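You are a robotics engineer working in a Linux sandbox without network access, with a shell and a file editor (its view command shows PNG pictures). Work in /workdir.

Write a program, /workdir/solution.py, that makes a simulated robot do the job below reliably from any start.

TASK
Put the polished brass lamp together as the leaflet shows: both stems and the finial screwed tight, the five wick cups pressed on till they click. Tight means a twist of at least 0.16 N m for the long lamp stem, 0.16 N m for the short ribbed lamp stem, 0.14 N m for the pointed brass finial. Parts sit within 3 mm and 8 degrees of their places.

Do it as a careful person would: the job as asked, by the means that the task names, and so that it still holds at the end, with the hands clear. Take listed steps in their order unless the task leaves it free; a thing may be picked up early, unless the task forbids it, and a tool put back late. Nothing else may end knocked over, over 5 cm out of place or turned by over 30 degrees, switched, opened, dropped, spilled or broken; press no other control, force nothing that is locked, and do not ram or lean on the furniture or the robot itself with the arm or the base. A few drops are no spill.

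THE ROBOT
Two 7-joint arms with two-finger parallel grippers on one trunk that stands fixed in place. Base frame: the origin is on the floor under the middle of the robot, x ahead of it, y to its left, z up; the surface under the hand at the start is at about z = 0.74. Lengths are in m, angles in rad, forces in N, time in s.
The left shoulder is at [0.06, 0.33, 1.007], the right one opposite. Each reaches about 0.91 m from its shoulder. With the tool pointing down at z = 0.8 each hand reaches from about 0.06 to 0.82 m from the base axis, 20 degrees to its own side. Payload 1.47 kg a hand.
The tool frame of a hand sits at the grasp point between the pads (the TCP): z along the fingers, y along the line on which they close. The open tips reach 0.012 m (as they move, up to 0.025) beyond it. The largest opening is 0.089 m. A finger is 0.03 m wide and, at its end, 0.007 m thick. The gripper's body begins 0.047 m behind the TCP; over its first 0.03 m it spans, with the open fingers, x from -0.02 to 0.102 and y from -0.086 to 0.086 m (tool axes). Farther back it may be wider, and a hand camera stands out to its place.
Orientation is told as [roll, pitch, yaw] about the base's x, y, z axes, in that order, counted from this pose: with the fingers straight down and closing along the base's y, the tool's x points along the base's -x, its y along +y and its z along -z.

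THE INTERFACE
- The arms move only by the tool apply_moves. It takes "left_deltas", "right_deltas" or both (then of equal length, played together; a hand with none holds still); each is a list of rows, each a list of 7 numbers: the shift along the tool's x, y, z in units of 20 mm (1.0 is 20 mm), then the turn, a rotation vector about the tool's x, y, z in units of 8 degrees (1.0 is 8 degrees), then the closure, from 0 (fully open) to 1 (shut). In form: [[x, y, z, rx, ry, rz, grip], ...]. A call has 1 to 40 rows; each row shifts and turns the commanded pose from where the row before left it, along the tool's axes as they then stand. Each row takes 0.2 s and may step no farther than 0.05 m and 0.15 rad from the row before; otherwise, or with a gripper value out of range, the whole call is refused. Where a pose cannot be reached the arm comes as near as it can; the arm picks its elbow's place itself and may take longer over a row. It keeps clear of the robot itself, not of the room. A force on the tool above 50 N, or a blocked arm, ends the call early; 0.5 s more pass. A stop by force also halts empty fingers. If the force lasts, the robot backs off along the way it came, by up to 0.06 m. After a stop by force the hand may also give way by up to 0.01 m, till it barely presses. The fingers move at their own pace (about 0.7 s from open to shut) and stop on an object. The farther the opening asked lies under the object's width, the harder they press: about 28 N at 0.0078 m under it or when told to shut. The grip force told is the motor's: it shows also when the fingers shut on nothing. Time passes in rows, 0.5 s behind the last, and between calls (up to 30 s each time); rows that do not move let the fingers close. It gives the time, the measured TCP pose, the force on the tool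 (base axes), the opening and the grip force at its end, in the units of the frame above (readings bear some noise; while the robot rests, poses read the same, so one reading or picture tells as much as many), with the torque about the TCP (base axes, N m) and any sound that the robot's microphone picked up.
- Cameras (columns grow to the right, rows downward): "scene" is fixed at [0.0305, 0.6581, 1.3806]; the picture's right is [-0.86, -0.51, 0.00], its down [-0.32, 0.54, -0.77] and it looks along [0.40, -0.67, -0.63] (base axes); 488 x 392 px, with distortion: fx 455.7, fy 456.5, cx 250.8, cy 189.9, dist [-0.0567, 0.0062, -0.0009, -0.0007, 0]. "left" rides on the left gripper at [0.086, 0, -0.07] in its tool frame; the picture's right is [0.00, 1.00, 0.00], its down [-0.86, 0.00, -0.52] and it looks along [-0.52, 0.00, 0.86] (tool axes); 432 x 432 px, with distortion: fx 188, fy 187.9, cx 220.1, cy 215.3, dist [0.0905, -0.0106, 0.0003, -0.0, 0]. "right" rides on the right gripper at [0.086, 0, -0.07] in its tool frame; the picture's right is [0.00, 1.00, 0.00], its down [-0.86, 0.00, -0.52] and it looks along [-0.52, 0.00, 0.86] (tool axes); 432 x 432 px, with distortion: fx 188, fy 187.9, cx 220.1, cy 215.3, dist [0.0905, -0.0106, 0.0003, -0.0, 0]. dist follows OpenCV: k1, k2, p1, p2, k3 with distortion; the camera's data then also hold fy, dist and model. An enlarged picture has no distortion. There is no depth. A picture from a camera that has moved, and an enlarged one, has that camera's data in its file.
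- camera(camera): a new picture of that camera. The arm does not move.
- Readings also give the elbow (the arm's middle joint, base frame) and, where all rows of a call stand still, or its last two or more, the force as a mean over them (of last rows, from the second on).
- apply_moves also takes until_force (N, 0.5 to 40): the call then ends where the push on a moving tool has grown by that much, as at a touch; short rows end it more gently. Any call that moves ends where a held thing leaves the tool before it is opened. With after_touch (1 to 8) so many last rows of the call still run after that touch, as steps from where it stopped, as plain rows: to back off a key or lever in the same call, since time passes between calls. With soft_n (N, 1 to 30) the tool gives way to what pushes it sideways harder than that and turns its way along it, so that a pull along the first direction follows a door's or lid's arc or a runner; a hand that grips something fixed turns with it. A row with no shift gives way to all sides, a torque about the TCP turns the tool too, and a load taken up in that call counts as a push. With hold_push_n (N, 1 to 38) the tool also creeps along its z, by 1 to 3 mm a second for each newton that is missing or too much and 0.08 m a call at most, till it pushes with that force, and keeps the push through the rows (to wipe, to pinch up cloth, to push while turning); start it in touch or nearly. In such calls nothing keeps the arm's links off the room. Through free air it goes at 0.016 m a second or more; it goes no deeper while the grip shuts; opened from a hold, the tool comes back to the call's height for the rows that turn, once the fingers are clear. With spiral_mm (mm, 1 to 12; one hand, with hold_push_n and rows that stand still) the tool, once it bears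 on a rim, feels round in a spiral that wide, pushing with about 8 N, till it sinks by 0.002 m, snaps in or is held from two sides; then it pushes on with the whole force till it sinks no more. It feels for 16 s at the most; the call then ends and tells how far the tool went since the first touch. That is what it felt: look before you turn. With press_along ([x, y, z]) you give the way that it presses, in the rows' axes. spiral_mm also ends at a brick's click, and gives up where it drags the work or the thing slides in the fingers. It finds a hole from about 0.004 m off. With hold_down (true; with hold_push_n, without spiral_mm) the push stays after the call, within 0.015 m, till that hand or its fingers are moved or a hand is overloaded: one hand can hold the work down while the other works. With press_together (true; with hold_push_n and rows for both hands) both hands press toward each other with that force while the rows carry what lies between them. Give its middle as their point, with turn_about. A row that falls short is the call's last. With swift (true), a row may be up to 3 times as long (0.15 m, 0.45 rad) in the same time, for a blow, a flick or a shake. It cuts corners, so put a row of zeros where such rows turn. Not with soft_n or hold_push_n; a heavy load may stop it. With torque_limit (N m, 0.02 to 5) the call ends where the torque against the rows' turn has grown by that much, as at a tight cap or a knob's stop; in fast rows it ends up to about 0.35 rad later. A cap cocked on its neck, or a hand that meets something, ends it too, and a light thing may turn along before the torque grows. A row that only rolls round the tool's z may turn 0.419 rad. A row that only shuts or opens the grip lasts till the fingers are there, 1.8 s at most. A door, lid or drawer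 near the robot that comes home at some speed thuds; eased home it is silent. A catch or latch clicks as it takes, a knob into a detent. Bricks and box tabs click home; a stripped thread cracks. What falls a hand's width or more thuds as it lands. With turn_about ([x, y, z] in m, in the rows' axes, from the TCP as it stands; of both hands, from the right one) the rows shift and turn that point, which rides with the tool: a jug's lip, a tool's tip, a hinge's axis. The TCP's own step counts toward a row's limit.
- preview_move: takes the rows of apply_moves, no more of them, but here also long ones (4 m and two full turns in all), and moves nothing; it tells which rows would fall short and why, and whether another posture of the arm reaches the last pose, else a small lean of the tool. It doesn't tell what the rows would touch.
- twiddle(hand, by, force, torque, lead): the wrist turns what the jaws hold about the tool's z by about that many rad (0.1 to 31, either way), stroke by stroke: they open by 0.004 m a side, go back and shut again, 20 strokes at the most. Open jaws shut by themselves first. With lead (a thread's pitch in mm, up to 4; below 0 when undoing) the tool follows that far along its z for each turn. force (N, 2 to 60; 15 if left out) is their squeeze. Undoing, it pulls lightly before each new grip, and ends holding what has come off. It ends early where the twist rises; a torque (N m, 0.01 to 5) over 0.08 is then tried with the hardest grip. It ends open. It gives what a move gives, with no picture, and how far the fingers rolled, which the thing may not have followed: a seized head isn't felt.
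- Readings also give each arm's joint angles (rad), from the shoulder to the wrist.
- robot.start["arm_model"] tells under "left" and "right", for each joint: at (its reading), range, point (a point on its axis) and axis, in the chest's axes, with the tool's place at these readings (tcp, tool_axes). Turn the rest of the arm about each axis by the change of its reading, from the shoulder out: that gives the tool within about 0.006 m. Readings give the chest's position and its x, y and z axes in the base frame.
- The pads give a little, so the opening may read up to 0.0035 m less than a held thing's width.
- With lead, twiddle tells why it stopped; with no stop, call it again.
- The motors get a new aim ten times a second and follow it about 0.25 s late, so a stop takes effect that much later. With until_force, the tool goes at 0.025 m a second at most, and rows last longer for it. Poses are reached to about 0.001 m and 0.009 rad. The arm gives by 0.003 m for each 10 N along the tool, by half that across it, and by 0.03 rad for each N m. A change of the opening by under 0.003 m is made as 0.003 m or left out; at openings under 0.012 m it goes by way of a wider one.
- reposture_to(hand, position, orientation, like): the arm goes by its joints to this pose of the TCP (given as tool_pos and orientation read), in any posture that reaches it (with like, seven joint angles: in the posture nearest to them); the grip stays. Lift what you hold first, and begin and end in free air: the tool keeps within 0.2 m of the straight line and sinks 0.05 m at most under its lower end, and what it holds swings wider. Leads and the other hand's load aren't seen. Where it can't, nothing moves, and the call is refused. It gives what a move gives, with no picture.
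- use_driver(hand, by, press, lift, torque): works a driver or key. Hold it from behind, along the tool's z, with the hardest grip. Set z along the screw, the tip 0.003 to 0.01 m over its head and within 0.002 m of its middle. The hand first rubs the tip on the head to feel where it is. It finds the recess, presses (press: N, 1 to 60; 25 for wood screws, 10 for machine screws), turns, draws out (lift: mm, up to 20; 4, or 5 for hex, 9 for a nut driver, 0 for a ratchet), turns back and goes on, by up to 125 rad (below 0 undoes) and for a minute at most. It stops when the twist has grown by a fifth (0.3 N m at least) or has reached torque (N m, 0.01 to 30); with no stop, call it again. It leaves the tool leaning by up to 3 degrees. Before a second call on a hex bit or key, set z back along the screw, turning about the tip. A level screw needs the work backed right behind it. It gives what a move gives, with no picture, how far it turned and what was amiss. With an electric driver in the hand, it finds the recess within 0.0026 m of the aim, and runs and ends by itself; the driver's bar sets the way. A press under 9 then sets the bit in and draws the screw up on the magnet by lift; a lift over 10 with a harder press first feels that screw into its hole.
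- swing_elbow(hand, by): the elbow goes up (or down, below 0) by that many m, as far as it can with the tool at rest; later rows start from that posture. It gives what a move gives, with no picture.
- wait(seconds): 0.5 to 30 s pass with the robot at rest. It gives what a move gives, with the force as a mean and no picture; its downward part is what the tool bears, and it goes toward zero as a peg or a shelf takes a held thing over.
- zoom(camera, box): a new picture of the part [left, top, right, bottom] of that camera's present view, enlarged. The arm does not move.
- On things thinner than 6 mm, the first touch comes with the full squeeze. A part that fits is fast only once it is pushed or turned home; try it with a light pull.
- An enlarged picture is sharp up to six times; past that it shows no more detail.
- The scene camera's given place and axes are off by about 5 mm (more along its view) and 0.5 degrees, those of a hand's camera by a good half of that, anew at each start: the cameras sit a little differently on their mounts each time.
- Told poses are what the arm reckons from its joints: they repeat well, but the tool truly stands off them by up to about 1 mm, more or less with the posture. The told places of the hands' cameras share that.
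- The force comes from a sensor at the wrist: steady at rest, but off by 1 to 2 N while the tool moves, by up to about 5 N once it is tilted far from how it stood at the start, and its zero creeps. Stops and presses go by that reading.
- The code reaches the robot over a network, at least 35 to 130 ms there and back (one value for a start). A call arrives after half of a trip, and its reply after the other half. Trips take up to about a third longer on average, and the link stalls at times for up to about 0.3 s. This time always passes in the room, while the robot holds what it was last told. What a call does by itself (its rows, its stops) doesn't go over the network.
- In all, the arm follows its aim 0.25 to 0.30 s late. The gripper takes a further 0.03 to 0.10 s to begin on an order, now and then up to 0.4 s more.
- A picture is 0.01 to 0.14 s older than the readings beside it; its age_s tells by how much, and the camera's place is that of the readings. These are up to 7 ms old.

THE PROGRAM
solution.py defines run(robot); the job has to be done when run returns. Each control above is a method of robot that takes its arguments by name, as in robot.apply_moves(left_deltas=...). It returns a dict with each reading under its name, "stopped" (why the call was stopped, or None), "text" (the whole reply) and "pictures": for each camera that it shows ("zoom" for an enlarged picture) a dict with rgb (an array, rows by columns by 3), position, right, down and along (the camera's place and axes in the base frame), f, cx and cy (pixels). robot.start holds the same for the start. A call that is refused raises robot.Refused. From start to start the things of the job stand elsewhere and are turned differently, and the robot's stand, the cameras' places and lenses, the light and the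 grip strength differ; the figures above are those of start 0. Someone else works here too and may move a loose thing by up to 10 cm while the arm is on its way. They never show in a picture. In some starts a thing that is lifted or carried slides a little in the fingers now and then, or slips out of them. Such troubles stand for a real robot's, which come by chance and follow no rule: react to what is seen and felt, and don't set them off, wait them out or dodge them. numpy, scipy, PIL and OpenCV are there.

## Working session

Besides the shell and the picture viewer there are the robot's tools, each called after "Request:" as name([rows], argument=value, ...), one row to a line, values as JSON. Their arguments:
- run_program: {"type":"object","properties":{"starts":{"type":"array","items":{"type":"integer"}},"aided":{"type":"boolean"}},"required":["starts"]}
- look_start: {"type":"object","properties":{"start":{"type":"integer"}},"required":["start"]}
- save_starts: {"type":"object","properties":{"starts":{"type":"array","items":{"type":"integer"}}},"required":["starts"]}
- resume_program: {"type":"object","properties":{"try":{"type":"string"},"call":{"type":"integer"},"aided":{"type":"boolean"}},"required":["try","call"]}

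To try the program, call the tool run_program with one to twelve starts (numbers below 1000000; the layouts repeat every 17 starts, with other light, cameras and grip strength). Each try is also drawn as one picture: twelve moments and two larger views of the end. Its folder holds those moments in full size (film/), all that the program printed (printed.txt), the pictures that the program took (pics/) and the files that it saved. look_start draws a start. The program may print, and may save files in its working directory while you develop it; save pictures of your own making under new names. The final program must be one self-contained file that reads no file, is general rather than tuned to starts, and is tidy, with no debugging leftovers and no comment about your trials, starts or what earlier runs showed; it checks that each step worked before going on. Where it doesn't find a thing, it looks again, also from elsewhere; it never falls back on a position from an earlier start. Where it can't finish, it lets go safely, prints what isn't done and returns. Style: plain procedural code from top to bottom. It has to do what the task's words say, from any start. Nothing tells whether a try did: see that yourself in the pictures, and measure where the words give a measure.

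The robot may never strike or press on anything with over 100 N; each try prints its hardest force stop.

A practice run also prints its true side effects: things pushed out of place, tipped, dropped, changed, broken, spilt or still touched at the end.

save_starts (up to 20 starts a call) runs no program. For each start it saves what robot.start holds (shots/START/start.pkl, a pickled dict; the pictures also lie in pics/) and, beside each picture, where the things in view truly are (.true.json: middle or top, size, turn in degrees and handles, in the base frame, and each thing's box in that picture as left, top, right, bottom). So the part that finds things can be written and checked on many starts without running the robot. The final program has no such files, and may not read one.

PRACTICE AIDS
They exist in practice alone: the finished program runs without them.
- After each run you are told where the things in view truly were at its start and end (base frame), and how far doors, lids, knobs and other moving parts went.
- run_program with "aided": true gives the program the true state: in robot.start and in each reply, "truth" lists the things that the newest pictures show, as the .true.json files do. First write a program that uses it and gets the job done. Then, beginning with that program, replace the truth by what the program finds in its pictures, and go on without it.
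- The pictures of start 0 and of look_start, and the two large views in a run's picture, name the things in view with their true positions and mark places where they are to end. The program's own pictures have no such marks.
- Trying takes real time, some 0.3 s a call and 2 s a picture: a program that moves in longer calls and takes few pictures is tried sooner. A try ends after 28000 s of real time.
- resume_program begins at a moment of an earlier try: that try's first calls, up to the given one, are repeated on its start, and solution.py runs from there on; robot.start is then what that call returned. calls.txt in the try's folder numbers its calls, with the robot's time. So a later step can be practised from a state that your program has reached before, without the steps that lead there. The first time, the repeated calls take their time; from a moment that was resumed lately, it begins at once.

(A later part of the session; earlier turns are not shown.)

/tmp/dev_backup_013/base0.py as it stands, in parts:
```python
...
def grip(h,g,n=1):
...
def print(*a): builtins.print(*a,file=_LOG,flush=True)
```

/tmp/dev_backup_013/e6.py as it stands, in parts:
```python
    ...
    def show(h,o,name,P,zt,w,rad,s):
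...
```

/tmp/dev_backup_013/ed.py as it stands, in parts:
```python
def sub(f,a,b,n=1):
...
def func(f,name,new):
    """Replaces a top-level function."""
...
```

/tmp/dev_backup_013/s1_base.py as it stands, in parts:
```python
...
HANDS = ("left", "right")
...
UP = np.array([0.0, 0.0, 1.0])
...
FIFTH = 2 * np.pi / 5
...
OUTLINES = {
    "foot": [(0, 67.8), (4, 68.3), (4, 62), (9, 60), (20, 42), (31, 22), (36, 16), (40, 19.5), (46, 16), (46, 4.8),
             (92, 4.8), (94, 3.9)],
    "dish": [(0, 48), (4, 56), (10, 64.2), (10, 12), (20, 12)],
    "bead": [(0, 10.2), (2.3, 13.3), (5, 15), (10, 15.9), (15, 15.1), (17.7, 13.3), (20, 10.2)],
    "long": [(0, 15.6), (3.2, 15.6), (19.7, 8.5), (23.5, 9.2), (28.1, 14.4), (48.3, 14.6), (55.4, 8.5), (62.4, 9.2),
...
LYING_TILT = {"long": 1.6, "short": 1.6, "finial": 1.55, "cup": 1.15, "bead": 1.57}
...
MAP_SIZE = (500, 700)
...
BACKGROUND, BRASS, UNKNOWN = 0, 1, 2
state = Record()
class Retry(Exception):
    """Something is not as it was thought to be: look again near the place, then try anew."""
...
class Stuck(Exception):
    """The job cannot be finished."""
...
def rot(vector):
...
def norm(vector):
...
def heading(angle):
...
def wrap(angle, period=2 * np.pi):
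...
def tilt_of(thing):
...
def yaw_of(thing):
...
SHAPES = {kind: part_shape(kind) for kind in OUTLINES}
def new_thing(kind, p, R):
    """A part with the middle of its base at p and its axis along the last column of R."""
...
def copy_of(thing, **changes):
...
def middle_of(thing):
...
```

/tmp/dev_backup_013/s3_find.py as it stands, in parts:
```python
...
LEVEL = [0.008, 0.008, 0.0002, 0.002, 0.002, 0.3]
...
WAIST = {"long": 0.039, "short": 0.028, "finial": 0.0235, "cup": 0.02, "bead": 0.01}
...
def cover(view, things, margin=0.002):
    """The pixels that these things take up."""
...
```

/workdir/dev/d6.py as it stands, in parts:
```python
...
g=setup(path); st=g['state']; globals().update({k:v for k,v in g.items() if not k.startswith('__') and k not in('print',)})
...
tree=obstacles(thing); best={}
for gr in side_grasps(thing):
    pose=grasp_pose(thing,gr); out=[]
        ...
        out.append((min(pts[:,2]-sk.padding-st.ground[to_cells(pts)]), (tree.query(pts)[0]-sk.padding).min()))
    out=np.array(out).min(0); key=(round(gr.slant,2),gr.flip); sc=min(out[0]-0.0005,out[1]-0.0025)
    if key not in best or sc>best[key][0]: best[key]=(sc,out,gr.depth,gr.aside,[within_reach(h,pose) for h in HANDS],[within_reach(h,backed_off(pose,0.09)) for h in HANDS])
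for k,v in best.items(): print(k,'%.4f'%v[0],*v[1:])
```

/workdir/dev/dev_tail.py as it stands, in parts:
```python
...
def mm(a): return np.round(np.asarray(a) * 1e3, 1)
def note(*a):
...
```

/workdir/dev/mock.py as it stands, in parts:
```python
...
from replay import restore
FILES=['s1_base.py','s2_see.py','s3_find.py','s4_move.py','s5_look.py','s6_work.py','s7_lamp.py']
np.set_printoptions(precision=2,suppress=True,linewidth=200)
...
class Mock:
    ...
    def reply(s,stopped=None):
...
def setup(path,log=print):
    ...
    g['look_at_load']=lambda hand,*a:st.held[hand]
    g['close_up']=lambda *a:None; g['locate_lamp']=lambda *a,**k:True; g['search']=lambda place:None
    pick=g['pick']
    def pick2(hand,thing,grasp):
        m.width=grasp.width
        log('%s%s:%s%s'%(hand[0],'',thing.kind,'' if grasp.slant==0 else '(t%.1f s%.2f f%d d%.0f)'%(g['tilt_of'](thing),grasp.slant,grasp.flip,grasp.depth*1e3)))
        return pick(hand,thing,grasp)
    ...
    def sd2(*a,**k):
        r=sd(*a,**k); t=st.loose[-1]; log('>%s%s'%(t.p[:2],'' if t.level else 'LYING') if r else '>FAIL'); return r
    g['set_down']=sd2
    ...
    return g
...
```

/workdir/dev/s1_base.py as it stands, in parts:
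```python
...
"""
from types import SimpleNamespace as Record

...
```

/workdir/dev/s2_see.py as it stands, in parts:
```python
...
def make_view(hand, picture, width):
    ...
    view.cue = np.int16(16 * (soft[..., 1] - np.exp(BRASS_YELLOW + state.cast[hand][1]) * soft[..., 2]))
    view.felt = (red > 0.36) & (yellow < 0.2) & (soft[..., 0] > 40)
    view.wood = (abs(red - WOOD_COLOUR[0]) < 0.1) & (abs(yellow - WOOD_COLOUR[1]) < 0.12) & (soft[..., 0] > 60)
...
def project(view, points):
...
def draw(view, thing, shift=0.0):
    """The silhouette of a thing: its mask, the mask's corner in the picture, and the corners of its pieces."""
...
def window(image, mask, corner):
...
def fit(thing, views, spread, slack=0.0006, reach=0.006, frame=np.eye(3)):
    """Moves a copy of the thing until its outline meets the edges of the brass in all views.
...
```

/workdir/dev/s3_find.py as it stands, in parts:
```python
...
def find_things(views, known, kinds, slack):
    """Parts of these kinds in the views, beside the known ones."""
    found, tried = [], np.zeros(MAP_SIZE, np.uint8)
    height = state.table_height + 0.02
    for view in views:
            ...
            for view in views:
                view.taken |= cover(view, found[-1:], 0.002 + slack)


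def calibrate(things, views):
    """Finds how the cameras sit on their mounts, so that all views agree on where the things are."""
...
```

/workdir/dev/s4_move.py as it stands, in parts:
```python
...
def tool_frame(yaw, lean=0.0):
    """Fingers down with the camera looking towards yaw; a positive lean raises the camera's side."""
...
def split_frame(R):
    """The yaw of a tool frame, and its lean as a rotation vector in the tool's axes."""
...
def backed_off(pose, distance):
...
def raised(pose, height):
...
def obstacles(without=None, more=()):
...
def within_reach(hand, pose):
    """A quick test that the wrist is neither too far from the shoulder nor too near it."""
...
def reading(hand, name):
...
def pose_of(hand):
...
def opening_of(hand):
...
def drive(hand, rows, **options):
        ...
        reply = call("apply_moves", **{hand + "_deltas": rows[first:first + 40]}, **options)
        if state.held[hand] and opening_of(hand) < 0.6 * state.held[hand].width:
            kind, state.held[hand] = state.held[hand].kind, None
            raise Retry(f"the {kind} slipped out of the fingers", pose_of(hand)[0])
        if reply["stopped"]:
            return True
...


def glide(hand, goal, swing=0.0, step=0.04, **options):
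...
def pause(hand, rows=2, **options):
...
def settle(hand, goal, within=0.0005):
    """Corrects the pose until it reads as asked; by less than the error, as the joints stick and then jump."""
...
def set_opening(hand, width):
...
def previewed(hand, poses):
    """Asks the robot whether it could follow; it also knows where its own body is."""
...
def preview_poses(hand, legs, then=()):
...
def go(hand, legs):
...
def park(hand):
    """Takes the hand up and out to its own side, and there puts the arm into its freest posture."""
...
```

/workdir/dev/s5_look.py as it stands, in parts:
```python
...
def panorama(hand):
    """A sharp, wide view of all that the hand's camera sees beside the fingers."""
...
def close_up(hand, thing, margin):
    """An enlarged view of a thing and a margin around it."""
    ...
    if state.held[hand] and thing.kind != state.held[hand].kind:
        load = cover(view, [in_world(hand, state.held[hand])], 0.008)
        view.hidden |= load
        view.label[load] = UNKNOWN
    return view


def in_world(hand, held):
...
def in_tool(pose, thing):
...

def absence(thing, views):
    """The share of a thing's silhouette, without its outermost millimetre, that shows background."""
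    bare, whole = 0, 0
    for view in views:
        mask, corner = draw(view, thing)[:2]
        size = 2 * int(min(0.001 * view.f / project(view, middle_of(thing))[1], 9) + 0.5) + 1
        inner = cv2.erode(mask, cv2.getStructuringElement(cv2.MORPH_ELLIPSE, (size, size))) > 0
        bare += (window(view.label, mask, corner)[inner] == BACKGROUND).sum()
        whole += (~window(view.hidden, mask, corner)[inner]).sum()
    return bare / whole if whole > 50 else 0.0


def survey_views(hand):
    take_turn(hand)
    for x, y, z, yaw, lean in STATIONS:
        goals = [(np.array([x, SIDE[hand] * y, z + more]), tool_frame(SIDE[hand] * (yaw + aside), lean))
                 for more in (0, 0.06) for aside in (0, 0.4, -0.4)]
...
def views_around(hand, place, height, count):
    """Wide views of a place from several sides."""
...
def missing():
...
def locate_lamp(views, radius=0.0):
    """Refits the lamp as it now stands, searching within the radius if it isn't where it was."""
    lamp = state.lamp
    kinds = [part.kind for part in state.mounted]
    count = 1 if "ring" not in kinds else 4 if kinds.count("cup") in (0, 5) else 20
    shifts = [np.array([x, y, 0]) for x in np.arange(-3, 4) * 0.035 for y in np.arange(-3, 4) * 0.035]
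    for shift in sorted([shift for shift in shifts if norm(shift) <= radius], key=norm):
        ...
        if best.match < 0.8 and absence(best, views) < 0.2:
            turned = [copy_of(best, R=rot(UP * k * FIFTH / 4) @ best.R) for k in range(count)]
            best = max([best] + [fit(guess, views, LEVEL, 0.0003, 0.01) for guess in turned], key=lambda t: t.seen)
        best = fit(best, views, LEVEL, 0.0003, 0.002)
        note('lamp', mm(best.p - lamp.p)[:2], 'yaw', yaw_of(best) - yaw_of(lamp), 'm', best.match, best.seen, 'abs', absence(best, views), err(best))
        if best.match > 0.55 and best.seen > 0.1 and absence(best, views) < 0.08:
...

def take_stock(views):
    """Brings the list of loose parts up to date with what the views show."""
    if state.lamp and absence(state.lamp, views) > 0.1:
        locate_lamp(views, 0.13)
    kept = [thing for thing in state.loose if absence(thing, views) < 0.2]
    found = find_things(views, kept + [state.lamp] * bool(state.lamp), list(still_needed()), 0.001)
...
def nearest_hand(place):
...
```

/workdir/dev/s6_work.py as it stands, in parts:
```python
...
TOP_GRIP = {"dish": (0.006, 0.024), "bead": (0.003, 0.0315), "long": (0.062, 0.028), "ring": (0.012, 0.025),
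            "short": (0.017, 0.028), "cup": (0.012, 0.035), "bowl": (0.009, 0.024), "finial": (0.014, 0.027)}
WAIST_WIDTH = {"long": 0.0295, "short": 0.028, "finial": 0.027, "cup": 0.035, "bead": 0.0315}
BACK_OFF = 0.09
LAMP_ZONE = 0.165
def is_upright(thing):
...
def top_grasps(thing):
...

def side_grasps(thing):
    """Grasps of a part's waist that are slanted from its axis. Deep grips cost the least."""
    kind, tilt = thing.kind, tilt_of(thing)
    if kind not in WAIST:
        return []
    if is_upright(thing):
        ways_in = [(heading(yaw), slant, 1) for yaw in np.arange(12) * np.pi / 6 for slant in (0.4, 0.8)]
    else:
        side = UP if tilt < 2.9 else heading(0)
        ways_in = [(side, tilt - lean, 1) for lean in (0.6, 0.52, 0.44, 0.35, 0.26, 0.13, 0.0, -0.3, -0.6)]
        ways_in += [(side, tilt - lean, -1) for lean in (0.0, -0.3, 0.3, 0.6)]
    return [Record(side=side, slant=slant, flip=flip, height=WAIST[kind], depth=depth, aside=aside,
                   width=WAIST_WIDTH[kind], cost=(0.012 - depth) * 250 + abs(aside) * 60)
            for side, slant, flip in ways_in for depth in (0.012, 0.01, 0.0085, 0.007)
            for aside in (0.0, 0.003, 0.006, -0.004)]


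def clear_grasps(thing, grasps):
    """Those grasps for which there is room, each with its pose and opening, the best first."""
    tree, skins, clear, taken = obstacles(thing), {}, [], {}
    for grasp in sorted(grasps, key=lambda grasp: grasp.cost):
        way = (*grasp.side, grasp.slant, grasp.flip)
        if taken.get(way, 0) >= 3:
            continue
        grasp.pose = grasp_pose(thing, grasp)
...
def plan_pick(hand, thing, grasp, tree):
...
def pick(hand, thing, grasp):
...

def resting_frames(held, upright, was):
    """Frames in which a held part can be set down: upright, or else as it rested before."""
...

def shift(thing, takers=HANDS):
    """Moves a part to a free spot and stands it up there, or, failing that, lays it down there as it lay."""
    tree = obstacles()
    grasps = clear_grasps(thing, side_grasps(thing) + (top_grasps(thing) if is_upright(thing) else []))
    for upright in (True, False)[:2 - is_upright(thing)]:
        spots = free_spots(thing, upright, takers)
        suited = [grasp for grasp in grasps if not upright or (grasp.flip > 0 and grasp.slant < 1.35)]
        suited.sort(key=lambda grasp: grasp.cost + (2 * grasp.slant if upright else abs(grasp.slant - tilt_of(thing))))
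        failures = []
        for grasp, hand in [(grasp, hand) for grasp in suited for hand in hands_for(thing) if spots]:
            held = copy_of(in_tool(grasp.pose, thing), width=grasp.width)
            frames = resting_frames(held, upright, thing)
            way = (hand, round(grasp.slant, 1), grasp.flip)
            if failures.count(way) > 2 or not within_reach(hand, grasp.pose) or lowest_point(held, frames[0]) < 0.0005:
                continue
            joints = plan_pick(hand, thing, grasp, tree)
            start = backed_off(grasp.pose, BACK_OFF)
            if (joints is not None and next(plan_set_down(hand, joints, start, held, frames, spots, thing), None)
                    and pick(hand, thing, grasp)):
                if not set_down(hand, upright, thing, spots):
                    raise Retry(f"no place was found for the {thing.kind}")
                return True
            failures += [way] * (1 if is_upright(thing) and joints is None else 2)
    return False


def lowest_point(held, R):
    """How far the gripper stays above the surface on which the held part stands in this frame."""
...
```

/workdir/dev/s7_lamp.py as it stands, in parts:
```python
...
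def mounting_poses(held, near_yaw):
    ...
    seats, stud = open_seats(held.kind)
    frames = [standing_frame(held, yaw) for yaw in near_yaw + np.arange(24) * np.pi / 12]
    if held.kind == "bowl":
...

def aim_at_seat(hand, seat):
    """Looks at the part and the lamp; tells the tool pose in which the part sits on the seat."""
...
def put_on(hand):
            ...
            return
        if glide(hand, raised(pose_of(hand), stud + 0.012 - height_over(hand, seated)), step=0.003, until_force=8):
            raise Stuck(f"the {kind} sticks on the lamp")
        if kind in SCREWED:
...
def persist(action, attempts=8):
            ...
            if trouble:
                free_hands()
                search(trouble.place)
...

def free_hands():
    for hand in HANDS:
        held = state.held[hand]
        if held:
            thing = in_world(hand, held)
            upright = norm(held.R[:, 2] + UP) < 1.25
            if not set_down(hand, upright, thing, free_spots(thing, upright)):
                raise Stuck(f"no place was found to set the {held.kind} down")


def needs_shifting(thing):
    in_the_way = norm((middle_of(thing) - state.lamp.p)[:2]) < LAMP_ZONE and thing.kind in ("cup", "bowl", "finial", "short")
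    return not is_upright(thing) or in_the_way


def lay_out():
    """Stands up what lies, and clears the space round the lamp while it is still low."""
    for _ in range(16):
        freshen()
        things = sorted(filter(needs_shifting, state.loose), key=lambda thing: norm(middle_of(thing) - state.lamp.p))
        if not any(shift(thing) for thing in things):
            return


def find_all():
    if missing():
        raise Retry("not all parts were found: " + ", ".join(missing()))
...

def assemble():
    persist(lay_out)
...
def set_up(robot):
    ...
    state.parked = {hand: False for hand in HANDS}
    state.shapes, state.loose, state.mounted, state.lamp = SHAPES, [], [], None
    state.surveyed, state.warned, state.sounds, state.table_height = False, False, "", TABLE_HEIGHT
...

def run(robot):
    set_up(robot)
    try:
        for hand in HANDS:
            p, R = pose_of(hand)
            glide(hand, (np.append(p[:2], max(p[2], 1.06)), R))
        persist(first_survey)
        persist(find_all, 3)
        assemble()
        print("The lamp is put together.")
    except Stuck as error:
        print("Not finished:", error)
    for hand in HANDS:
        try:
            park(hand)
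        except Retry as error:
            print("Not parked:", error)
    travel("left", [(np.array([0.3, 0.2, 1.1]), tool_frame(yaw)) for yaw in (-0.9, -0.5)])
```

```bash
cd /workdir/dev; cat > e30.py <<'E'
from ed import *
sub('s2_see.py','''    view.felt = (red > 0.36)''','''    view.dark = soft[..., 0] < 45
    view.felt = (red > 0.36)''')
func('s5_look.py','absence','''
def absence(thing, views):
    """The share of a thing's silhouette, without its outermost millimetre, that shows background.

    Dark pixels tell nothing, as the brass mirrors the black fingers.
    """
    bare, whole = 0, 0
    for view in views:
        mask, corner = draw(view, thing)[:2]
        size = 2 * int(min(0.001 * view.f / project(view, middle_of(thing))[1], 9) + 0.5) + 1
        inner = cv2.erode(mask, cv2.getStructuringElement(cv2.MORPH_ELLIPSE, (size, size))) > 0
        inner &= ~window(view.hidden, mask, corner) & ~window(view.dark, mask, corner)
        bare += (window(view.label, mask, corner)[inner] == BACKGROUND).sum()
        whole += inner.sum()
    return bare / whole if whole > 50 else 0.0
''')
sub('s4_move.py','''        if state.held[hand] and opening_of(hand) < 0.6 * state.held[hand].width:
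            kind, state.held[hand] = state.held[hand].kind, None
            raise Retry(f"the {kind} slipped out of the fingers", pose_of(hand)[0])
''','''        held = state.held[hand]
        if held and (opening_of(hand) < 0.6 * held.width or "left the tool" in (reply["stopped"] or "")):
            state.held[hand] = None
            set_opening(hand, held.width + 0.013)
            raise Retry(f"the {held.kind} slipped out of the fingers", pose_of(hand)[0])
''')
sub('s5_look.py','''    kinds = [part.kind for part in state.mounted]
    count = 1 if "ring" not in kinds else 4 if kinds.count("cup") in (0, 5) else 20
''','''    turns = (0, -0.25, 0.25, 0.5) if any(part.kind == "ring" for part in state.mounted) else (0,)
''')
sub('s5_look.py','''rot(UP * k * FIFTH / 4) @ best.R) for k in range(count)]''','''rot(UP * turn * FIFTH) @ best.R) for turn in turns]''')
sub('s5_look.py','''        best = fit(best, views, LEVEL, 0.0003, 0.002)
        note('lamp',''','''        best.R = rot(UP * wrap(yaw_of(best) - yaw_of(lamp), FIFTH)) @ lamp.R
        best = fit(best, views, LEVEL, 0.0003, 0.002)
        note('lamp',''')
# grasps
func('s6_work.py','side_grasps','''
def side_grasps(thing):
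    """Grasps that are slanted from the part's axis. Deep grips straight from above cost the least."""
    kind, tilt = thing.kind, tilt_of(thing)
    around = [heading(yaw) for yaw in np.arange(12) * np.pi / 6]
    if kind not in WAIST:
        height, width = TOP_GRIP[kind]
        return [Record(side=side, slant=slant, flip=1, height=height + 0.013 * slant, depth=0.0, aside=0.0, width=width,
                       cost=3 * slant) for side in around for slant in (0.2, 0.35) if is_upright(thing)]
    if tilt > 2.6:
        return [Record(side=side, slant=np.pi - 0.6, flip=1, height=0.001, depth=0.004, aside=0.004,
                       width=OUTLINES[kind][0][1] / 500, cost=0.0) for side in around]
    if is_upright(thing):
        ways_in = [(side, slant, 1, 0.0) for side in around for slant in (0.4, 0.8)]
    else:
        leans = [(lean, 1) for lean in (0.6, 0.52, 0.44, 0.35, 0.26, 0.13, 0.0, -0.3, -0.6)]
        leans += [(lean, -1) for lean in (0.0, -0.3, 0.3, 0.6, 0.9)]
        ways_in = [(rot(thing.R[:, 2] * roll) @ UP, tilt - lean, flip, 4 * abs(roll))
                   for lean, flip in leans for roll in (0.0, 0.2, -0.2, 0.38, -0.38)]
    return [Record(side=side, slant=slant, flip=flip, height=WAIST[kind], depth=depth, aside=aside,
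                   width=WAIST_WIDTH[kind], cost=cost + (0.012 - depth) * 250 + abs(aside) * 60 + (depth < 0.006))
            for side, slant, flip, cost in ways_in for depth in (0.012, 0.01, 0.0085, 0.007, 0.005, 0.0035)
            for aside in (0.0, 0.003, 0.006, -0.004)]
''')
func('s6_work.py','standing_frame','''
def standing_frame(held, yaw, tilt=0.0):
    """The part's frame when it stands upright, or lies at this tilt, and the tool is turned to this yaw."""
    lean = np.arctan2(held.R[0, 2], -held.R[2, 2])
    frame = tool_frame(yaw, lean)
    upright = rot(np.cross(frame @ held.R[:, 2], UP)) @ frame @ held.R
    return rot(-np.sign(lean) * tilt * frame[:, 1]) @ upright
''')
func('s6_work.py','resting_frames','''
def resting_frames(held, tilt):
    return [standing_frame(held, yaw, tilt) for yaw in np.arange(16) * np.pi / 8]
''')
func('s6_work.py','set_down','''
def set_down(hand, tilt, spots):
    """Stands the part in the hand on one of the spots, or lays it there at this tilt. Tells whether one was found."""
    held = look_at_load(hand)
    plans = plan_set_down(hand, reading(hand, "joint angles"), pose_of(hand), held, resting_frames(held, tilt), spots)
    plan = next((plan for plan in plans
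                 if previewed(hand, preview_poses(hand, plan.legs, [plan.pose, backed_off(plan.pose, 0.07)]))), None)
    if plan is None:
        return False
    note('SET DOWN', plan.spot, split_frame(plan.pose[1]), tilt)
    go(hand, plan.legs)
    pause(hand, 1)
    held = look_at_load(hand)
    pose = resting_pose(held, plan.spot, standing_frame(held, split_frame(plan.pose[1])[0], tilt))
    settle(hand, raised(pose, 0.012), 0.002)
    touched = glide(hand, raised(pose, -0.012), until_force=3)
    note('down', touched, mm(pose_of(hand)[0] - pose[0]))
    thing = in_world(hand, held)
    if not tilt:
        thing = copy_of(new_thing(held.kind, np.append(thing.p[:2], plan.spot[2]), rot(UP * yaw_of(thing))), level=True)
    state.loose.append(thing)
    let_go(hand, 0.07)
    if tilt:
        search(thing.p, thing)
    return True
''')
func('s6_work.py','shift','''
def shift(thing, takers=HANDS):
    """Moves a part to a free spot and stands it up there, or, failing that, lays it down there for a better grip."""
    tree = obstacles()
    grasps = clear_grasps(thing, side_grasps(thing) + (top_grasps(thing) if is_upright(thing) else []))
    for tilt in (0.0, min(tilt_of(thing), 1.6))[:2 - is_upright(thing)]:
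        spots = free_spots(thing, not tilt, takers)
        suited = [grasp for grasp in grasps if tilt or (grasp.flip > 0 and grasp.slant < 1.35)]
        suited.sort(key=lambda grasp: grasp.cost + (abs(grasp.slant - tilt) if tilt else 2 * grasp.slant))
        failures = []
        for grasp, hand in [(grasp, hand) for grasp in suited for hand in hands_for(thing) if spots]:
            held = copy_of(in_tool(grasp.pose, thing), width=grasp.width)
            frames = resting_frames(held, tilt)
            way = (hand, round(grasp.slant, 1), grasp.flip, *grasp.side)
            if (way in failures or not within_reach(hand, backed_off(grasp.pose, BACK_OFF))
                    or lowest_point(held, frames[0]) < 0.0005):
                continue
            joints = plan_pick(hand, thing, grasp, tree)
            start = backed_off(grasp.pose, BACK_OFF)
            if (joints is not None and next(plan_set_down(hand, joints, start, held, frames, spots, thing), None)
                    and pick(hand, thing, grasp)):
                if not set_down(hand, tilt, spots):
                    raise Retry(f"no place was found for the {thing.kind}")
                return True
            failures.append(way)
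    return False
''')
func('s5_look.py','search','''
def search(place, doubted=None):
    """Looks again around the place, then all over the table and at brass that is still not accounted for."""
    if not state.surveyed:
        return
    if place is not None:
        hand = nearest_hand(place) if abs(place[1]) > 0.1 or all(state.parked.values()) else \\
            HANDS[state.parked["left"]]
        views = views_around(hand, place, 0.24, 2)
        state.loose = [thing for thing in state.loose if thing is not doubted]
        take_stock(views)
    for hand in sorted(HANDS, key=lambda hand: state.parked[hand]):
        if missing():
            take_stock(list(survey_views(hand)))
            for spot in state.puzzles[:2]:
                if missing():
                    take_stock(views_around(nearest_hand(spot), spot, 0.17, 3))
''')
sub('s5_look.py','''    """Brings the list of loose parts up to date with what the views show."""
''','''    """Brings the list of loose parts up to date with what the views show."""
    if not views:
        return
''')
sub('s3_find.py','''    """Parts of these kinds in the views, beside the known ones."""
    found, tried = [], np.zeros(MAP_SIZE, np.uint8)
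''','''    """Parts of these kinds in the views, beside the known ones. Places of other brass are noted as puzzles."""
    found, state.puzzles, tried = [], [], np.zeros(MAP_SIZE, np.uint8)
''')
sub('s3_find.py','''                view.taken |= cover(view, found[-1:], 0.002 + slack)
''','''                view.taken |= cover(view, found[-1:], 0.002 + slack)
        elif all(norm(point - other) > 0.06 for other in state.puzzles):
            state.puzzles.append(point)
''')
sub('s7_lamp.py','''state.shapes, state.loose, state.mounted, state.lamp = SHAPES, [], [], None''','''state.shapes, state.loose, state.mounted, state.puzzles, state.lamp = SHAPES, [], [], [], None''')
func('s7_lamp.py','aim_at_seat','''
def relocate_lamp(hand):
    """Looks for the lamp in a wide view past the part in the hand."""
    view = panorama(hand)
    hide(view, in_world(hand, state.held[hand]))
    return locate_lamp([view], 0.13)


def aim_at_seat(hand, seat):
    """Looks at the part and the lamp; tells the tool pose in which the part sits on the seat."""
    pause(hand, 1)
    held = look_at_load(hand)
    if not locate_lamp([close_up(hand, state.lamp, 0.012)]):
        if not relocate_lamp(hand):
            raise Retry("the lamp is not where it was", state.lamp.p)
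        return None
    R = standing_frame(held, split_frame(pose_of(hand)[1])[0])
    if held.kind == "bowl":
        R = rot(UP * wrap(yaw_of(state.lamp) + FIFTH / 2 - np.arctan2(R[1, 0], R[0, 0]), FIFTH)) @ R
    if norm(held.R[:, 2] + UP) < 0.025:
        R = tool_frame(split_frame(R @ held.R.T)[0]) @ held.R
    return pose_for(held, state.lamp.p + state.lamp.R @ seat, R)
''')
sub('s5_look.py','''        load = cover(view, [in_world(hand, state.held[hand])], 0.008)
        view.hidden |= load
        view.label[load] = UNKNOWN
    return view
''','''        hide(view, in_world(hand, state.held[hand]))
    return view


def hide(view, thing):
    view.hidden |= cover(view, [thing], 0.008)
    view.label[view.hidden] = UNKNOWN
''')
sub('s7_lamp.py','''        if glide(hand, raised(pose_of(hand), stud + 0.012 - height_over(hand, seated)), step=0.003, until_force=8):
''','''        if glide(hand, (np.append(pose_of(hand)[0][:2], hover[0][2]), pose_of(hand)[1]), step=0.003, until_force=8):
''')
func('s7_lamp.py','free_hands','''
def free_hands():
    for hand in HANDS:
        held = state.held[hand]
        if held:
            if norm((pose_of(hand)[0] - state.lamp.p)[:2]) < LAMP_ZONE:
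                glide(hand, raised(pose_of(hand), 0.03), until_force=8)
                relocate_lamp(hand)
            thing = in_world(hand, held)
            tilts = (0.0, LYING_TILT.get(held.kind, 0.0))[bool(norm(held.R[:, 2] + UP) > 1.25):]
            if not any(set_down(hand, tilt, free_spots(thing, not tilt)) for tilt in tilts):
                raise Stuck(f"no place was found to set the {held.kind} down")


def give_up(hand):
    """Lowers what is still in the hand until it rests on something, and lets go of it."""
    p, R = pose_of(hand)
    try:
        if state.held[hand]:
            glide(hand, (np.append(p[:2], state.table_height), R), step=0.004, until_force=3)
        if state.closure[hand] == 1:
            let_go(hand, 0.1)
        park(hand)
    except Retry as error:
        print(f"The {hand} hand is not parked:", error)
''')
func('s7_lamp.py','assemble','''
def inspect():
    """Looks the finished lamp over from three sides."""
    views = views_around(HANDS[state.parked["left"]], state.lamp.p, 0.3, 3)
    if not views or not locate_lamp(views, 0.13):
        raise Stuck("the finished lamp could not be seen")
    parts = [copy_of(part, p=state.lamp.p + state.lamp.R @ part.p, R=state.lamp.R @ part.R) for part in state.mounted]
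    note('inspect', len(views), [(part.kind, absence(part, views)) for part in parts])
    lacking = [part.kind for part in parts if absence(part, views) > 0.2]
    if lacking:
        raise Stuck("not in its place: " + ", ".join(lacking))


def assemble():
    persist(lay_out)
    for kind in STEPS:
        persist(lambda: mount(kind))
    persist(inspect)
''')
func('s7_lamp.py','run','''
def run(robot):
    set_up(robot)
    try:
        for hand in HANDS:
            p, R = pose_of(hand)
            glide(hand, (np.append(p[:2], max(p[2], 1.06)), R))
        persist(first_survey)
        persist(find_all, 3)
        assemble()
        print("The lamp is put together.")
    except Stuck as error:
        print(f"Not finished: {error}. Still to be put on:", ", ".join(STEPS[max(len(state.mounted) - 1, 0):]) or "nothing")
        with suppress(Retry, Stuck):
            free_hands()
    for hand in sorted(HANDS, key=lambda hand: state.parked[hand]):
        give_up(hand)
''')
sub('s1_base.py','from types import','from contextlib import suppress\nfrom types import')
sub('mock.py',"g['search']=lambda place:None","g['search']=lambda *a:None; g['inspect']=lambda:None; g['relocate_lamp']=lambda h:True")
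sub('mock.py',"'' if grasp.slant==0 else '(t%.1f s%.2f f%d d%.0f)'%(g['tilt_of'](thing),grasp.slant,grasp.flip,grasp.depth*1e3)))","'' if grasp.slant==0 else '(t%.1f s%.2f f%d d%.0f r%.1f)'%(g['tilt_of'](thing),grasp.slant,grasp.flip,grasp.depth*1e3,grasp.pose[1][2,1])))")
E
python3 e30.py; ./build.sh; ls snaps/*; time python3 mock.py snaps/L0/s.pkl $(for d in ../runs/013_start1[89] ../runs/013_start20 ../runs/014_start*; do ls $d/snap_*_lay_out.gz | head -1; done) 2>&1 | cut -c1-700
```

```text
1941 ../solution.py
s.pkl
L0 cpu 21 robot 563: ~l r:short(t1.6 s1.03 f1 d10 r-0.0) >[ 0.36 -0.17] l:long(t1.6 s1.16 f1 d12 r0.0) ~r >[0.6  0.16] r:cup ~l >[ 0.26 -0.08] r:cup(t1.1 s0.88 f1 d12 r0.0) >[ 0.48 -0.36] ~r r:finial(t1.6 s1.14 f1 d8 r-0.0) >[ 0.38 -0.29] l:dish r:bead ~r l:long r:ring l:bead r:short r:cup ~r r:cup l:cup ~l l:cup r:cup r:bowl r:finial
013_start18 cpu 18 robot 531: l:long(t1.6 s1.29 f1 d12 r0.0) >[0.38 0.24] ~l r:cup >[ 0.36 -0.12] r:bowl >[ 0.48 -0.15] r:finial(t1.6 s0.97 f1 d8 r0.0) >[ 0.26 -0.08] r:cup(t1.2 s0.59 f1 d12 r0.0) >[0.6  0.12] r:short(t1.5 s0.95 f1 d10 r0.0) >[ 0.29 -0.15] ~r l:dish l:bead l:long l:ring l:bead ~l r:short l:cup r:cup r:cup ~r r:cup r:cup r:bowl r:finial
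013_start19 cpu 30 robot 490: ~r r:long(t1.6 s1.24 f1 d12 r0.0) >[0.31 0.12] ~r r:short(t1.6 s1.19 f1 d10 r0.0) >[ 0.48 -0.22] r:finial(t1.5 s1.10 f1 d8 r-0.0) >[ 0.43 -0.29] r:cup(t1.1 s0.59 f1 d8 r-0.2) >[ 0.36 -0.29] ~r l:dish r:bead l:long ~l l:ring l:bead r:short r:cup r:cup r:cup l:cup ~l r:cup r:bowl r:finial
013_start20 cpu 18 robot 512: ~l l:long(t1.6 s1.15 f1 d10 r-0.0) >[0.62 0.12] r:cup ~l >[ 0.46 -0.22] r:short(t1.6 s1.11 f1 d10 r0.0) >[ 0.55 -0.22] r:finial(t1.6 s0.98 f1 d7 r-0.0) >[ 0.38 -0.2 ] l:dish l:bead l:long ~l l:ring r:bead ~r r:short r:cup r:cup r:cup r:cup r:cup(t0.0 s0.40 f1 d12 r0.0) >[ 0.36 -0.29] r:cup r:bowl r:finial
014_start21 cpu 15 robot 262: ~l l:long(t1.6 s1.24 f1 d7 r0.2) >[0.67 0.12] r:short(t1.6 s1.10 f1 d10 r-0.0) ~l >[ 0.41 -0.12] ~r r:cup >[ 0.6  -0.22] r:finial(t1.6 s1.14 f1 d8 r-0.0) >[ 0.46 -0.2 ] l:dish r:bead l:long l:ring !Trying again: no grip on the bead was found !Trying again: no grip on the bead was found !Trying again: no grip on the bead was found !Trying again: no grip on the bead was found !Trying again: no grip on the bead was found !Trying again: no grip on the bead was found !Trying again: no grip on the bead was found !Trying again: no grip on the bead was found !STUCK no grip on the bead was found
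014_start22 cpu 12 robot 252: l:long(t1.6 s1.24 f1 d12 r0.0) >[0.46 0.28] r:finial(t1.6 s1.14 f1 d8 r0.0) ~l >[ 0.46 -0.17] r:cup(t1.2 s0.65 f1 d10 r-0.0) >[ 0.38 -0.27] ~r l:dish r:bead l:long l:ring l:bead ~l !Trying again: no grip on the short was found !Trying again: no grip on the short was found !Trying again: no grip on the short was found !Trying again: no grip on the short was found !Trying again: no grip on the short was found !Trying again: no grip on the short was found !Trying again: no grip on the short was found !Trying again: no grip on the short was found !STUCK no grip on the short was found
014_start23 cpu 23 robot 526: l:short(t1.6 s1.19 f1 d10 r-0.0) >[ 0.29 -0.08] l:cup >[ 0.48 -0.12] ~l l:long(t1.6 s1.24 f1 d12 r-0.0) >[0.6  0.26] r:finial(t2.0 s2.34 f1 d7 r0.0) ~l >[ 0.49 -0.29]LYING r:cup(t1.1 s0.51 f1 d12 r-0.0) >[ 0.41 -0.17] l:dish ~r l:bead l:long l:ring(t0.0 s0.20 f1 d0 r0.0) >[0.36 0.36] l:ring r:bead r:short ~r r:cup r:cup ~r r:cup ~r r:cup ~r r:cup r:bowl !Trying again: no grip on the finial was found !Trying again: no grip on the finial was found !Trying again: no grip on the finial was found !Trying again: no grip on the finial was found !Trying again: no grip on the finial was found !Trying again: no grip on the finial was found !Trying again: no grip on the fi
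014_start24 cpu 27 robot 536: ~l r:long(t1.4 s1.29 f1 d12 r-0.0) >[0.62 0.12] ~r r:cup >[0.38 0.07] ~r r:short(t1.6 s1.19 f1 d10 r-0.0) >[ 0.41 -0.24] r:finial(t1.6 s1.13 f1 d12 r-0.2) >[ 0.41 -0.34] r:cup(t1.2 s0.96 f1 d12 r-0.0) >[ 0.58 -0.34] l:dish ~r l:bead l:long l:ring r:bead r:short l:cup ~l r:cup ~r r:cup r:cup r:cup ~r r:bowl r:finial
014_start25 cpu 20 robot 585: ~l l:long(t1.6 s1.34 f1 d10 r-0.0) >[0.26 0.12] ~l l:cup >[0.62 0.07] r:short(t1.6 s1.19 f1 d12 r0.0) >[ 0.46 -0.22] ~r r:cup(t1.2 s1.21 f1 d8 r0.2) >[ 0.36 -0.27] r:finial(t1.6 s1.14 f1 d7 r-0.0) >[ 0.41 -0.36] l:dish r:bead ~r l:long ~l r:ring l:bead r:short ~r l:cup r:cup r:cup ~r r:cup r:cup r:bowl ~r r:finial
014_start26 cpu 25 robot 512: r:short(t1.6 s1.19 f1 d10 r0.0) >[ 0.34 -0.17] ~r l:long(t1.6 s1.16 f1 d12 r0.0) >[0.58 0.12] ~l r:finial(t1.6 s0.97 f1 d8 r0.0) >[ 0.48 -0.17] l:dish l:bead l:long ~l l:ring(t0.0 s0.20 f1 d0 r-0.0) >[0.43 0.26] l:ring l:bead r:short ~l r:cup l:cup r:cup r:cup r:cup r:bowl r:finial
014_start27 cpu 18 robot 524: ~l l:cup >[ 0.38 -0.1 ] l:long(t1.5 s1.20 f1 d12 r0.0) >[0.48 0.26] r:short(t1.5 s0.93 f1 d5 r0.0) ~l >[ 0.5  -0.12] r:finial(t1.6 s1.13 f1 d8 r0.0) >[ 0.34 -0.17] ~r l:dish l:bead l:long l:ring r:bead r:short r:cup r:cup r:cup l:cup r:cup(t0.0 s0.40 f1 d12 r-0.0) >[ 0.43 -0.22] ~r r:cup r:bowl r:finial
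014_start28 cpu 28 robot 588: l:long(t1.6 s1.24 f1 d12 r0.0) >[0.38 0.24] ~l r:cup >[ 0.29 -0.1 ] r:short(t1.6 s1.03 f1 d5 r-0.2) >[ 0.48 -0.17] r:cup >[ 0.41 -0.12] l:finial(t1.6 s1.04 f1 d8 r0.0) >[0.43 0.36] ~l l:dish l:bead l:long l:ring(t0.0 s0.20 f1 d0 r-0.0) >[0.34 0.48] ~l l:ring l:bead r:short r:cup r:cup r:cup l:cup ~l r:cup(t0.0 s0.40 f1 d12 r0.0) >[ 0.43 -0.12] r:cup ~r r:bowl l:finial
014_start29 cpu 24 robot 501: ~l r:cup >[ 0.41 -0.22] l:long(t1.6 s1.00 f1 d12 r0.0) >[0.46 0.14] ~l r:short(t1.6 s1.03 f1 d10 r0.0) >[0.67 0.07] r:finial(t1.6 s1.60 f-1 d12 r-0.0) >[ 0.55 -0.49]LYING l:dish ~r l:bead l:long ~l l:ring l:bead ~l l:short r:cup r:cup ~r r:cup r:cup r:cup(t0.0 s0.40 f1 d12 r-0.0) >[ 0.38 -0.34] r:cup r:bowl !Trying again: no grip on the finial was found !Trying again: no grip on the finial was found !Trying again: no grip on the finial was found !Trying again: no grip on the finial was found !Trying again: no grip on the finial was found !Trying again: no grip on the finial was found !Trying again: no grip on the finial was found !Trying again: no grip on the fi
real	2m21.339s
user	4m38.840s
sys	0m0.820s
```

```bash
cd /workdir/dev; python3 - <<'E'
from ed import *
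sub('mock.py',"r=sd(*a,**k); t=st.loose[-1];","r=sd(*a,**k); t=st.loose[-1]; t.p=t.p+[0,0,r*(st.floor[g['to_cells'](g['middle_of'](t))]-g['corners_of'](t)[:,2].min())];")
sub('d6.py',"key=(round(gr.slant,2),gr.flip);","key=(round(gr.slant,2),gr.flip,round(pose[1][2,1],1),round(split_frame(pose[1])[0],1) if is_upright(thing) else 0);")
sub('d6.py',"for k,v in best.items(): print","for k,v in sorted(best.items(),key=lambda kv:-kv[1][0])[:int(sys.argv[5])]: print")
sub('d6.py',"in side_grasps(thing):","in side_grasps(thing)+(top_grasps(thing) if is_upright(thing) else []):")
sub('d6.py',"[within_reach(h,pose) for h in HANDS],[within_reach(h,backed_off(pose,0.09)) for h in HANDS]","[int(within_reach(h,pose)) for h in HANDS],[int(within_reach(h,backed_off(pose,0.09))) for h in HANDS]")
E
python3 d6.py 014_start22 short lay_out 0 8; python3 d6.py 014_start21 bead lay_out 0 30; python3 mapv.py 014_start21 014_start22
```

```text
[ 0.624 -0.115  0.755] [ 0.378  0.924 -0.054] lamp [0.479 0.01  0.751] []
(2.22, 1, np.float64(0.4), 0) -0.0138 [-0.013  0.049] 0.0035 0.0 [1, 1] [1, 1]
(1.92, 1, np.float64(0.4), 0) -0.0195 [-0.019  0.044] 0.0035 0.006 [1, 1] [1, 1]
(1.92, -1, np.float64(-0.4), 0) -0.0199 [-0.019  0.044] 0.0035 -0.004 [1, 1] [1, 1]
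(2.22, 1, np.float64(0.2), 0) -0.0211 [-0.021  0.062] 0.0035 0.006 [0, 1] [0, 1]
(1.62, 1, np.float64(0.4), 0) -0.0221 [-0.022  0.039] 0.0035 0.006 [1, 1] [1, 1]
(1.49, 1, np.float64(0.4), 0) -0.0232 [-0.023  0.037] 0.0035 0.006 [1, 1] [1, 1]
(1.92, 1, np.float64(0.2), 0) -0.0238 [-0.023  0.059] 0.0035 0.006 [1, 1] [1, 1]
(1.36, 1, np.float64(0.4), 0) -0.0242 [-0.024  0.035] 0.0035 0.006 [1, 1] [1, 1]
[ 0.482 -0.035  0.751] [ 0. -0.  1.] lamp [ 0.58  -0.039  0.751] [('short', array([ 0.461, -0.143])), ('cup', array([0.427, 0.061])), ('cup', array([ 0.424, -0.036]))]
(0.4, 1, np.float64(0.0), 2.6) 0.0019 [0.002 0.005] 0.0035 -0.004 [1, 1] [1, 1]
(0.4, 1, np.float64(-0.0), 3.1) 0.0019 [0.002 0.005] 0.0035 -0.004 [1, 1] [1, 1]
(0.4, 1, np.float64(-0.0), -0.5) 0.0019 [0.002 0.004] 0.0035 -0.004 [1, 1] [1, 1]
(0.4, 1, np.float64(0.0), 0.5) 0.0019 [0.002 0.005] 0.0035 -0.004 [1, 1] [1, 1]
(0.0, 1, np.float64(0.0), 0.0) 0.0018 [0.003 0.004] 0.0 0.0 [1, 1] [1, 1]
(0.4, 1, np.float64(0.0), 1.6) 0.0011 [0.002 0.004] 0.0035 -0.004 [1, 1] [1, 1]
(0.0, 1, np.float64(0.0), -0.3) 0.0009 [0.003 0.003] 0.0 0.0 [1, 1] [1, 1]
(0.4, 1, np.float64(-0.0), -1.6) 0.0005 [0.002 0.003] 0.0035 -0.004 [1, 1] [1, 1]
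(0.0, 1, np.float64(-0.0), -0.5) 0.0004 [0.003 0.003] 0.0 0.0 [1, 1] [1, 1]
(0.0, 1, np.float64(0.0), 2.6) 0.0004 [0.003 0.003] 0.0 0.0 [1, 1] [1, 1]
(0.0, 1, np.float64(0.0), 0.3) 0.0004 [0.003 0.003] 0.0 0.0 [1, 1] [1, 1]
(0.0, 1, np.float64(-0.0), -2.9) 0.0004 [0.003 0.003] 0.0 0.0 [1, 1] [1, 1]
(0.4, 1, np.float64(-0.0), -2.6) 0.0004 [0.001 0.003] 0.005 -0.004 [1, 1] [1, 1]
(0.0, 1, np.float64(0.0), 1.6) 0.0004 [0.003 0.003] 0.0 0.0 [1, 1] [1, 1]
(0.0, 1, np.float64(-0.0), -1.6) 0.0004 [0.003 0.003] 0.0 0.0 [1, 1] [1, 1]
(0.4, 1, np.float64(-0.0), -1.0) 0.0001 [0.002 0.003] 0.0035 -0.004 [1, 1] [1, 1]
(0.4, 1, np.float64(0.0), 2.1) 0.0000 [0.002 0.003] 0.0035 -0.004 [1, 1] [1, 1]
(0.4, 1, np.float64(-0.0), -2.1) 0.0000 [0.002 0.003] 0.0035 -0.004 [1, 1] [1, 1]
(0.0, 1, np.float64(0.0), 0.5) -0.0000 [0.003 0.002] 0.0 0.0 [1, 1] [1, 1]
(0.0, 1, np.float64(-0.0), -2.6) -0.0000 [0.003 0.002] 0.0 0.0 [1, 1] [1, 1]
(0.4, 1, np.float64(0.0), 1.0) -0.0006 [0.002 0.002] 0.0035 -0.004 [1, 1] [1, 1]
(0.8, 1, np.float64(-0.0), 3.1) -0.0010 [-0.     0.006] 0.0035 -0.004 [1, 1] [1, 1]
(0.8, 1, np.float64(0.0), 1.6) -0.0010 [-0.     0.003] 0.0035 -0.004 [1, 1] [1, 1]
(0.8, 1, np.float64(-0.0), -1.6) -0.0010 [-0.     0.002] 0.0035 -0.004 [1, 1] [0, 1]
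(0.0, 1, np.float64(-0.0), -0.8) -0.0013 [0.003 0.001] 0.0 0.0 [1, 1] [1, 1]
(0.0, 1, np.float64(0.0), 2.4) -0.0013 [0.003 0.001] 0.0 0.0 [1, 1] [1, 1]
(0.0, 1, np.float64(-0.0), -1.8) -0.0016 [0.003 0.001] 0.0 0.0 [1, 1] [1, 1]
(0.0, 1, np.float64(0.0), 1.3) -0.0016 [0.003 0.001] 0.0 0.0 [1, 1] [1, 1]
(0.0, 1, np.float64(0.0), 1.8) -0.0018 [0.003 0.001] 0.0 0.0 [1, 1] [1, 1]
(0.0, 1, np.float64(-0.0), -1.3) -0.0018 [0.003 0.001] 0.0 0.0 [1, 1] [1, 1]
```

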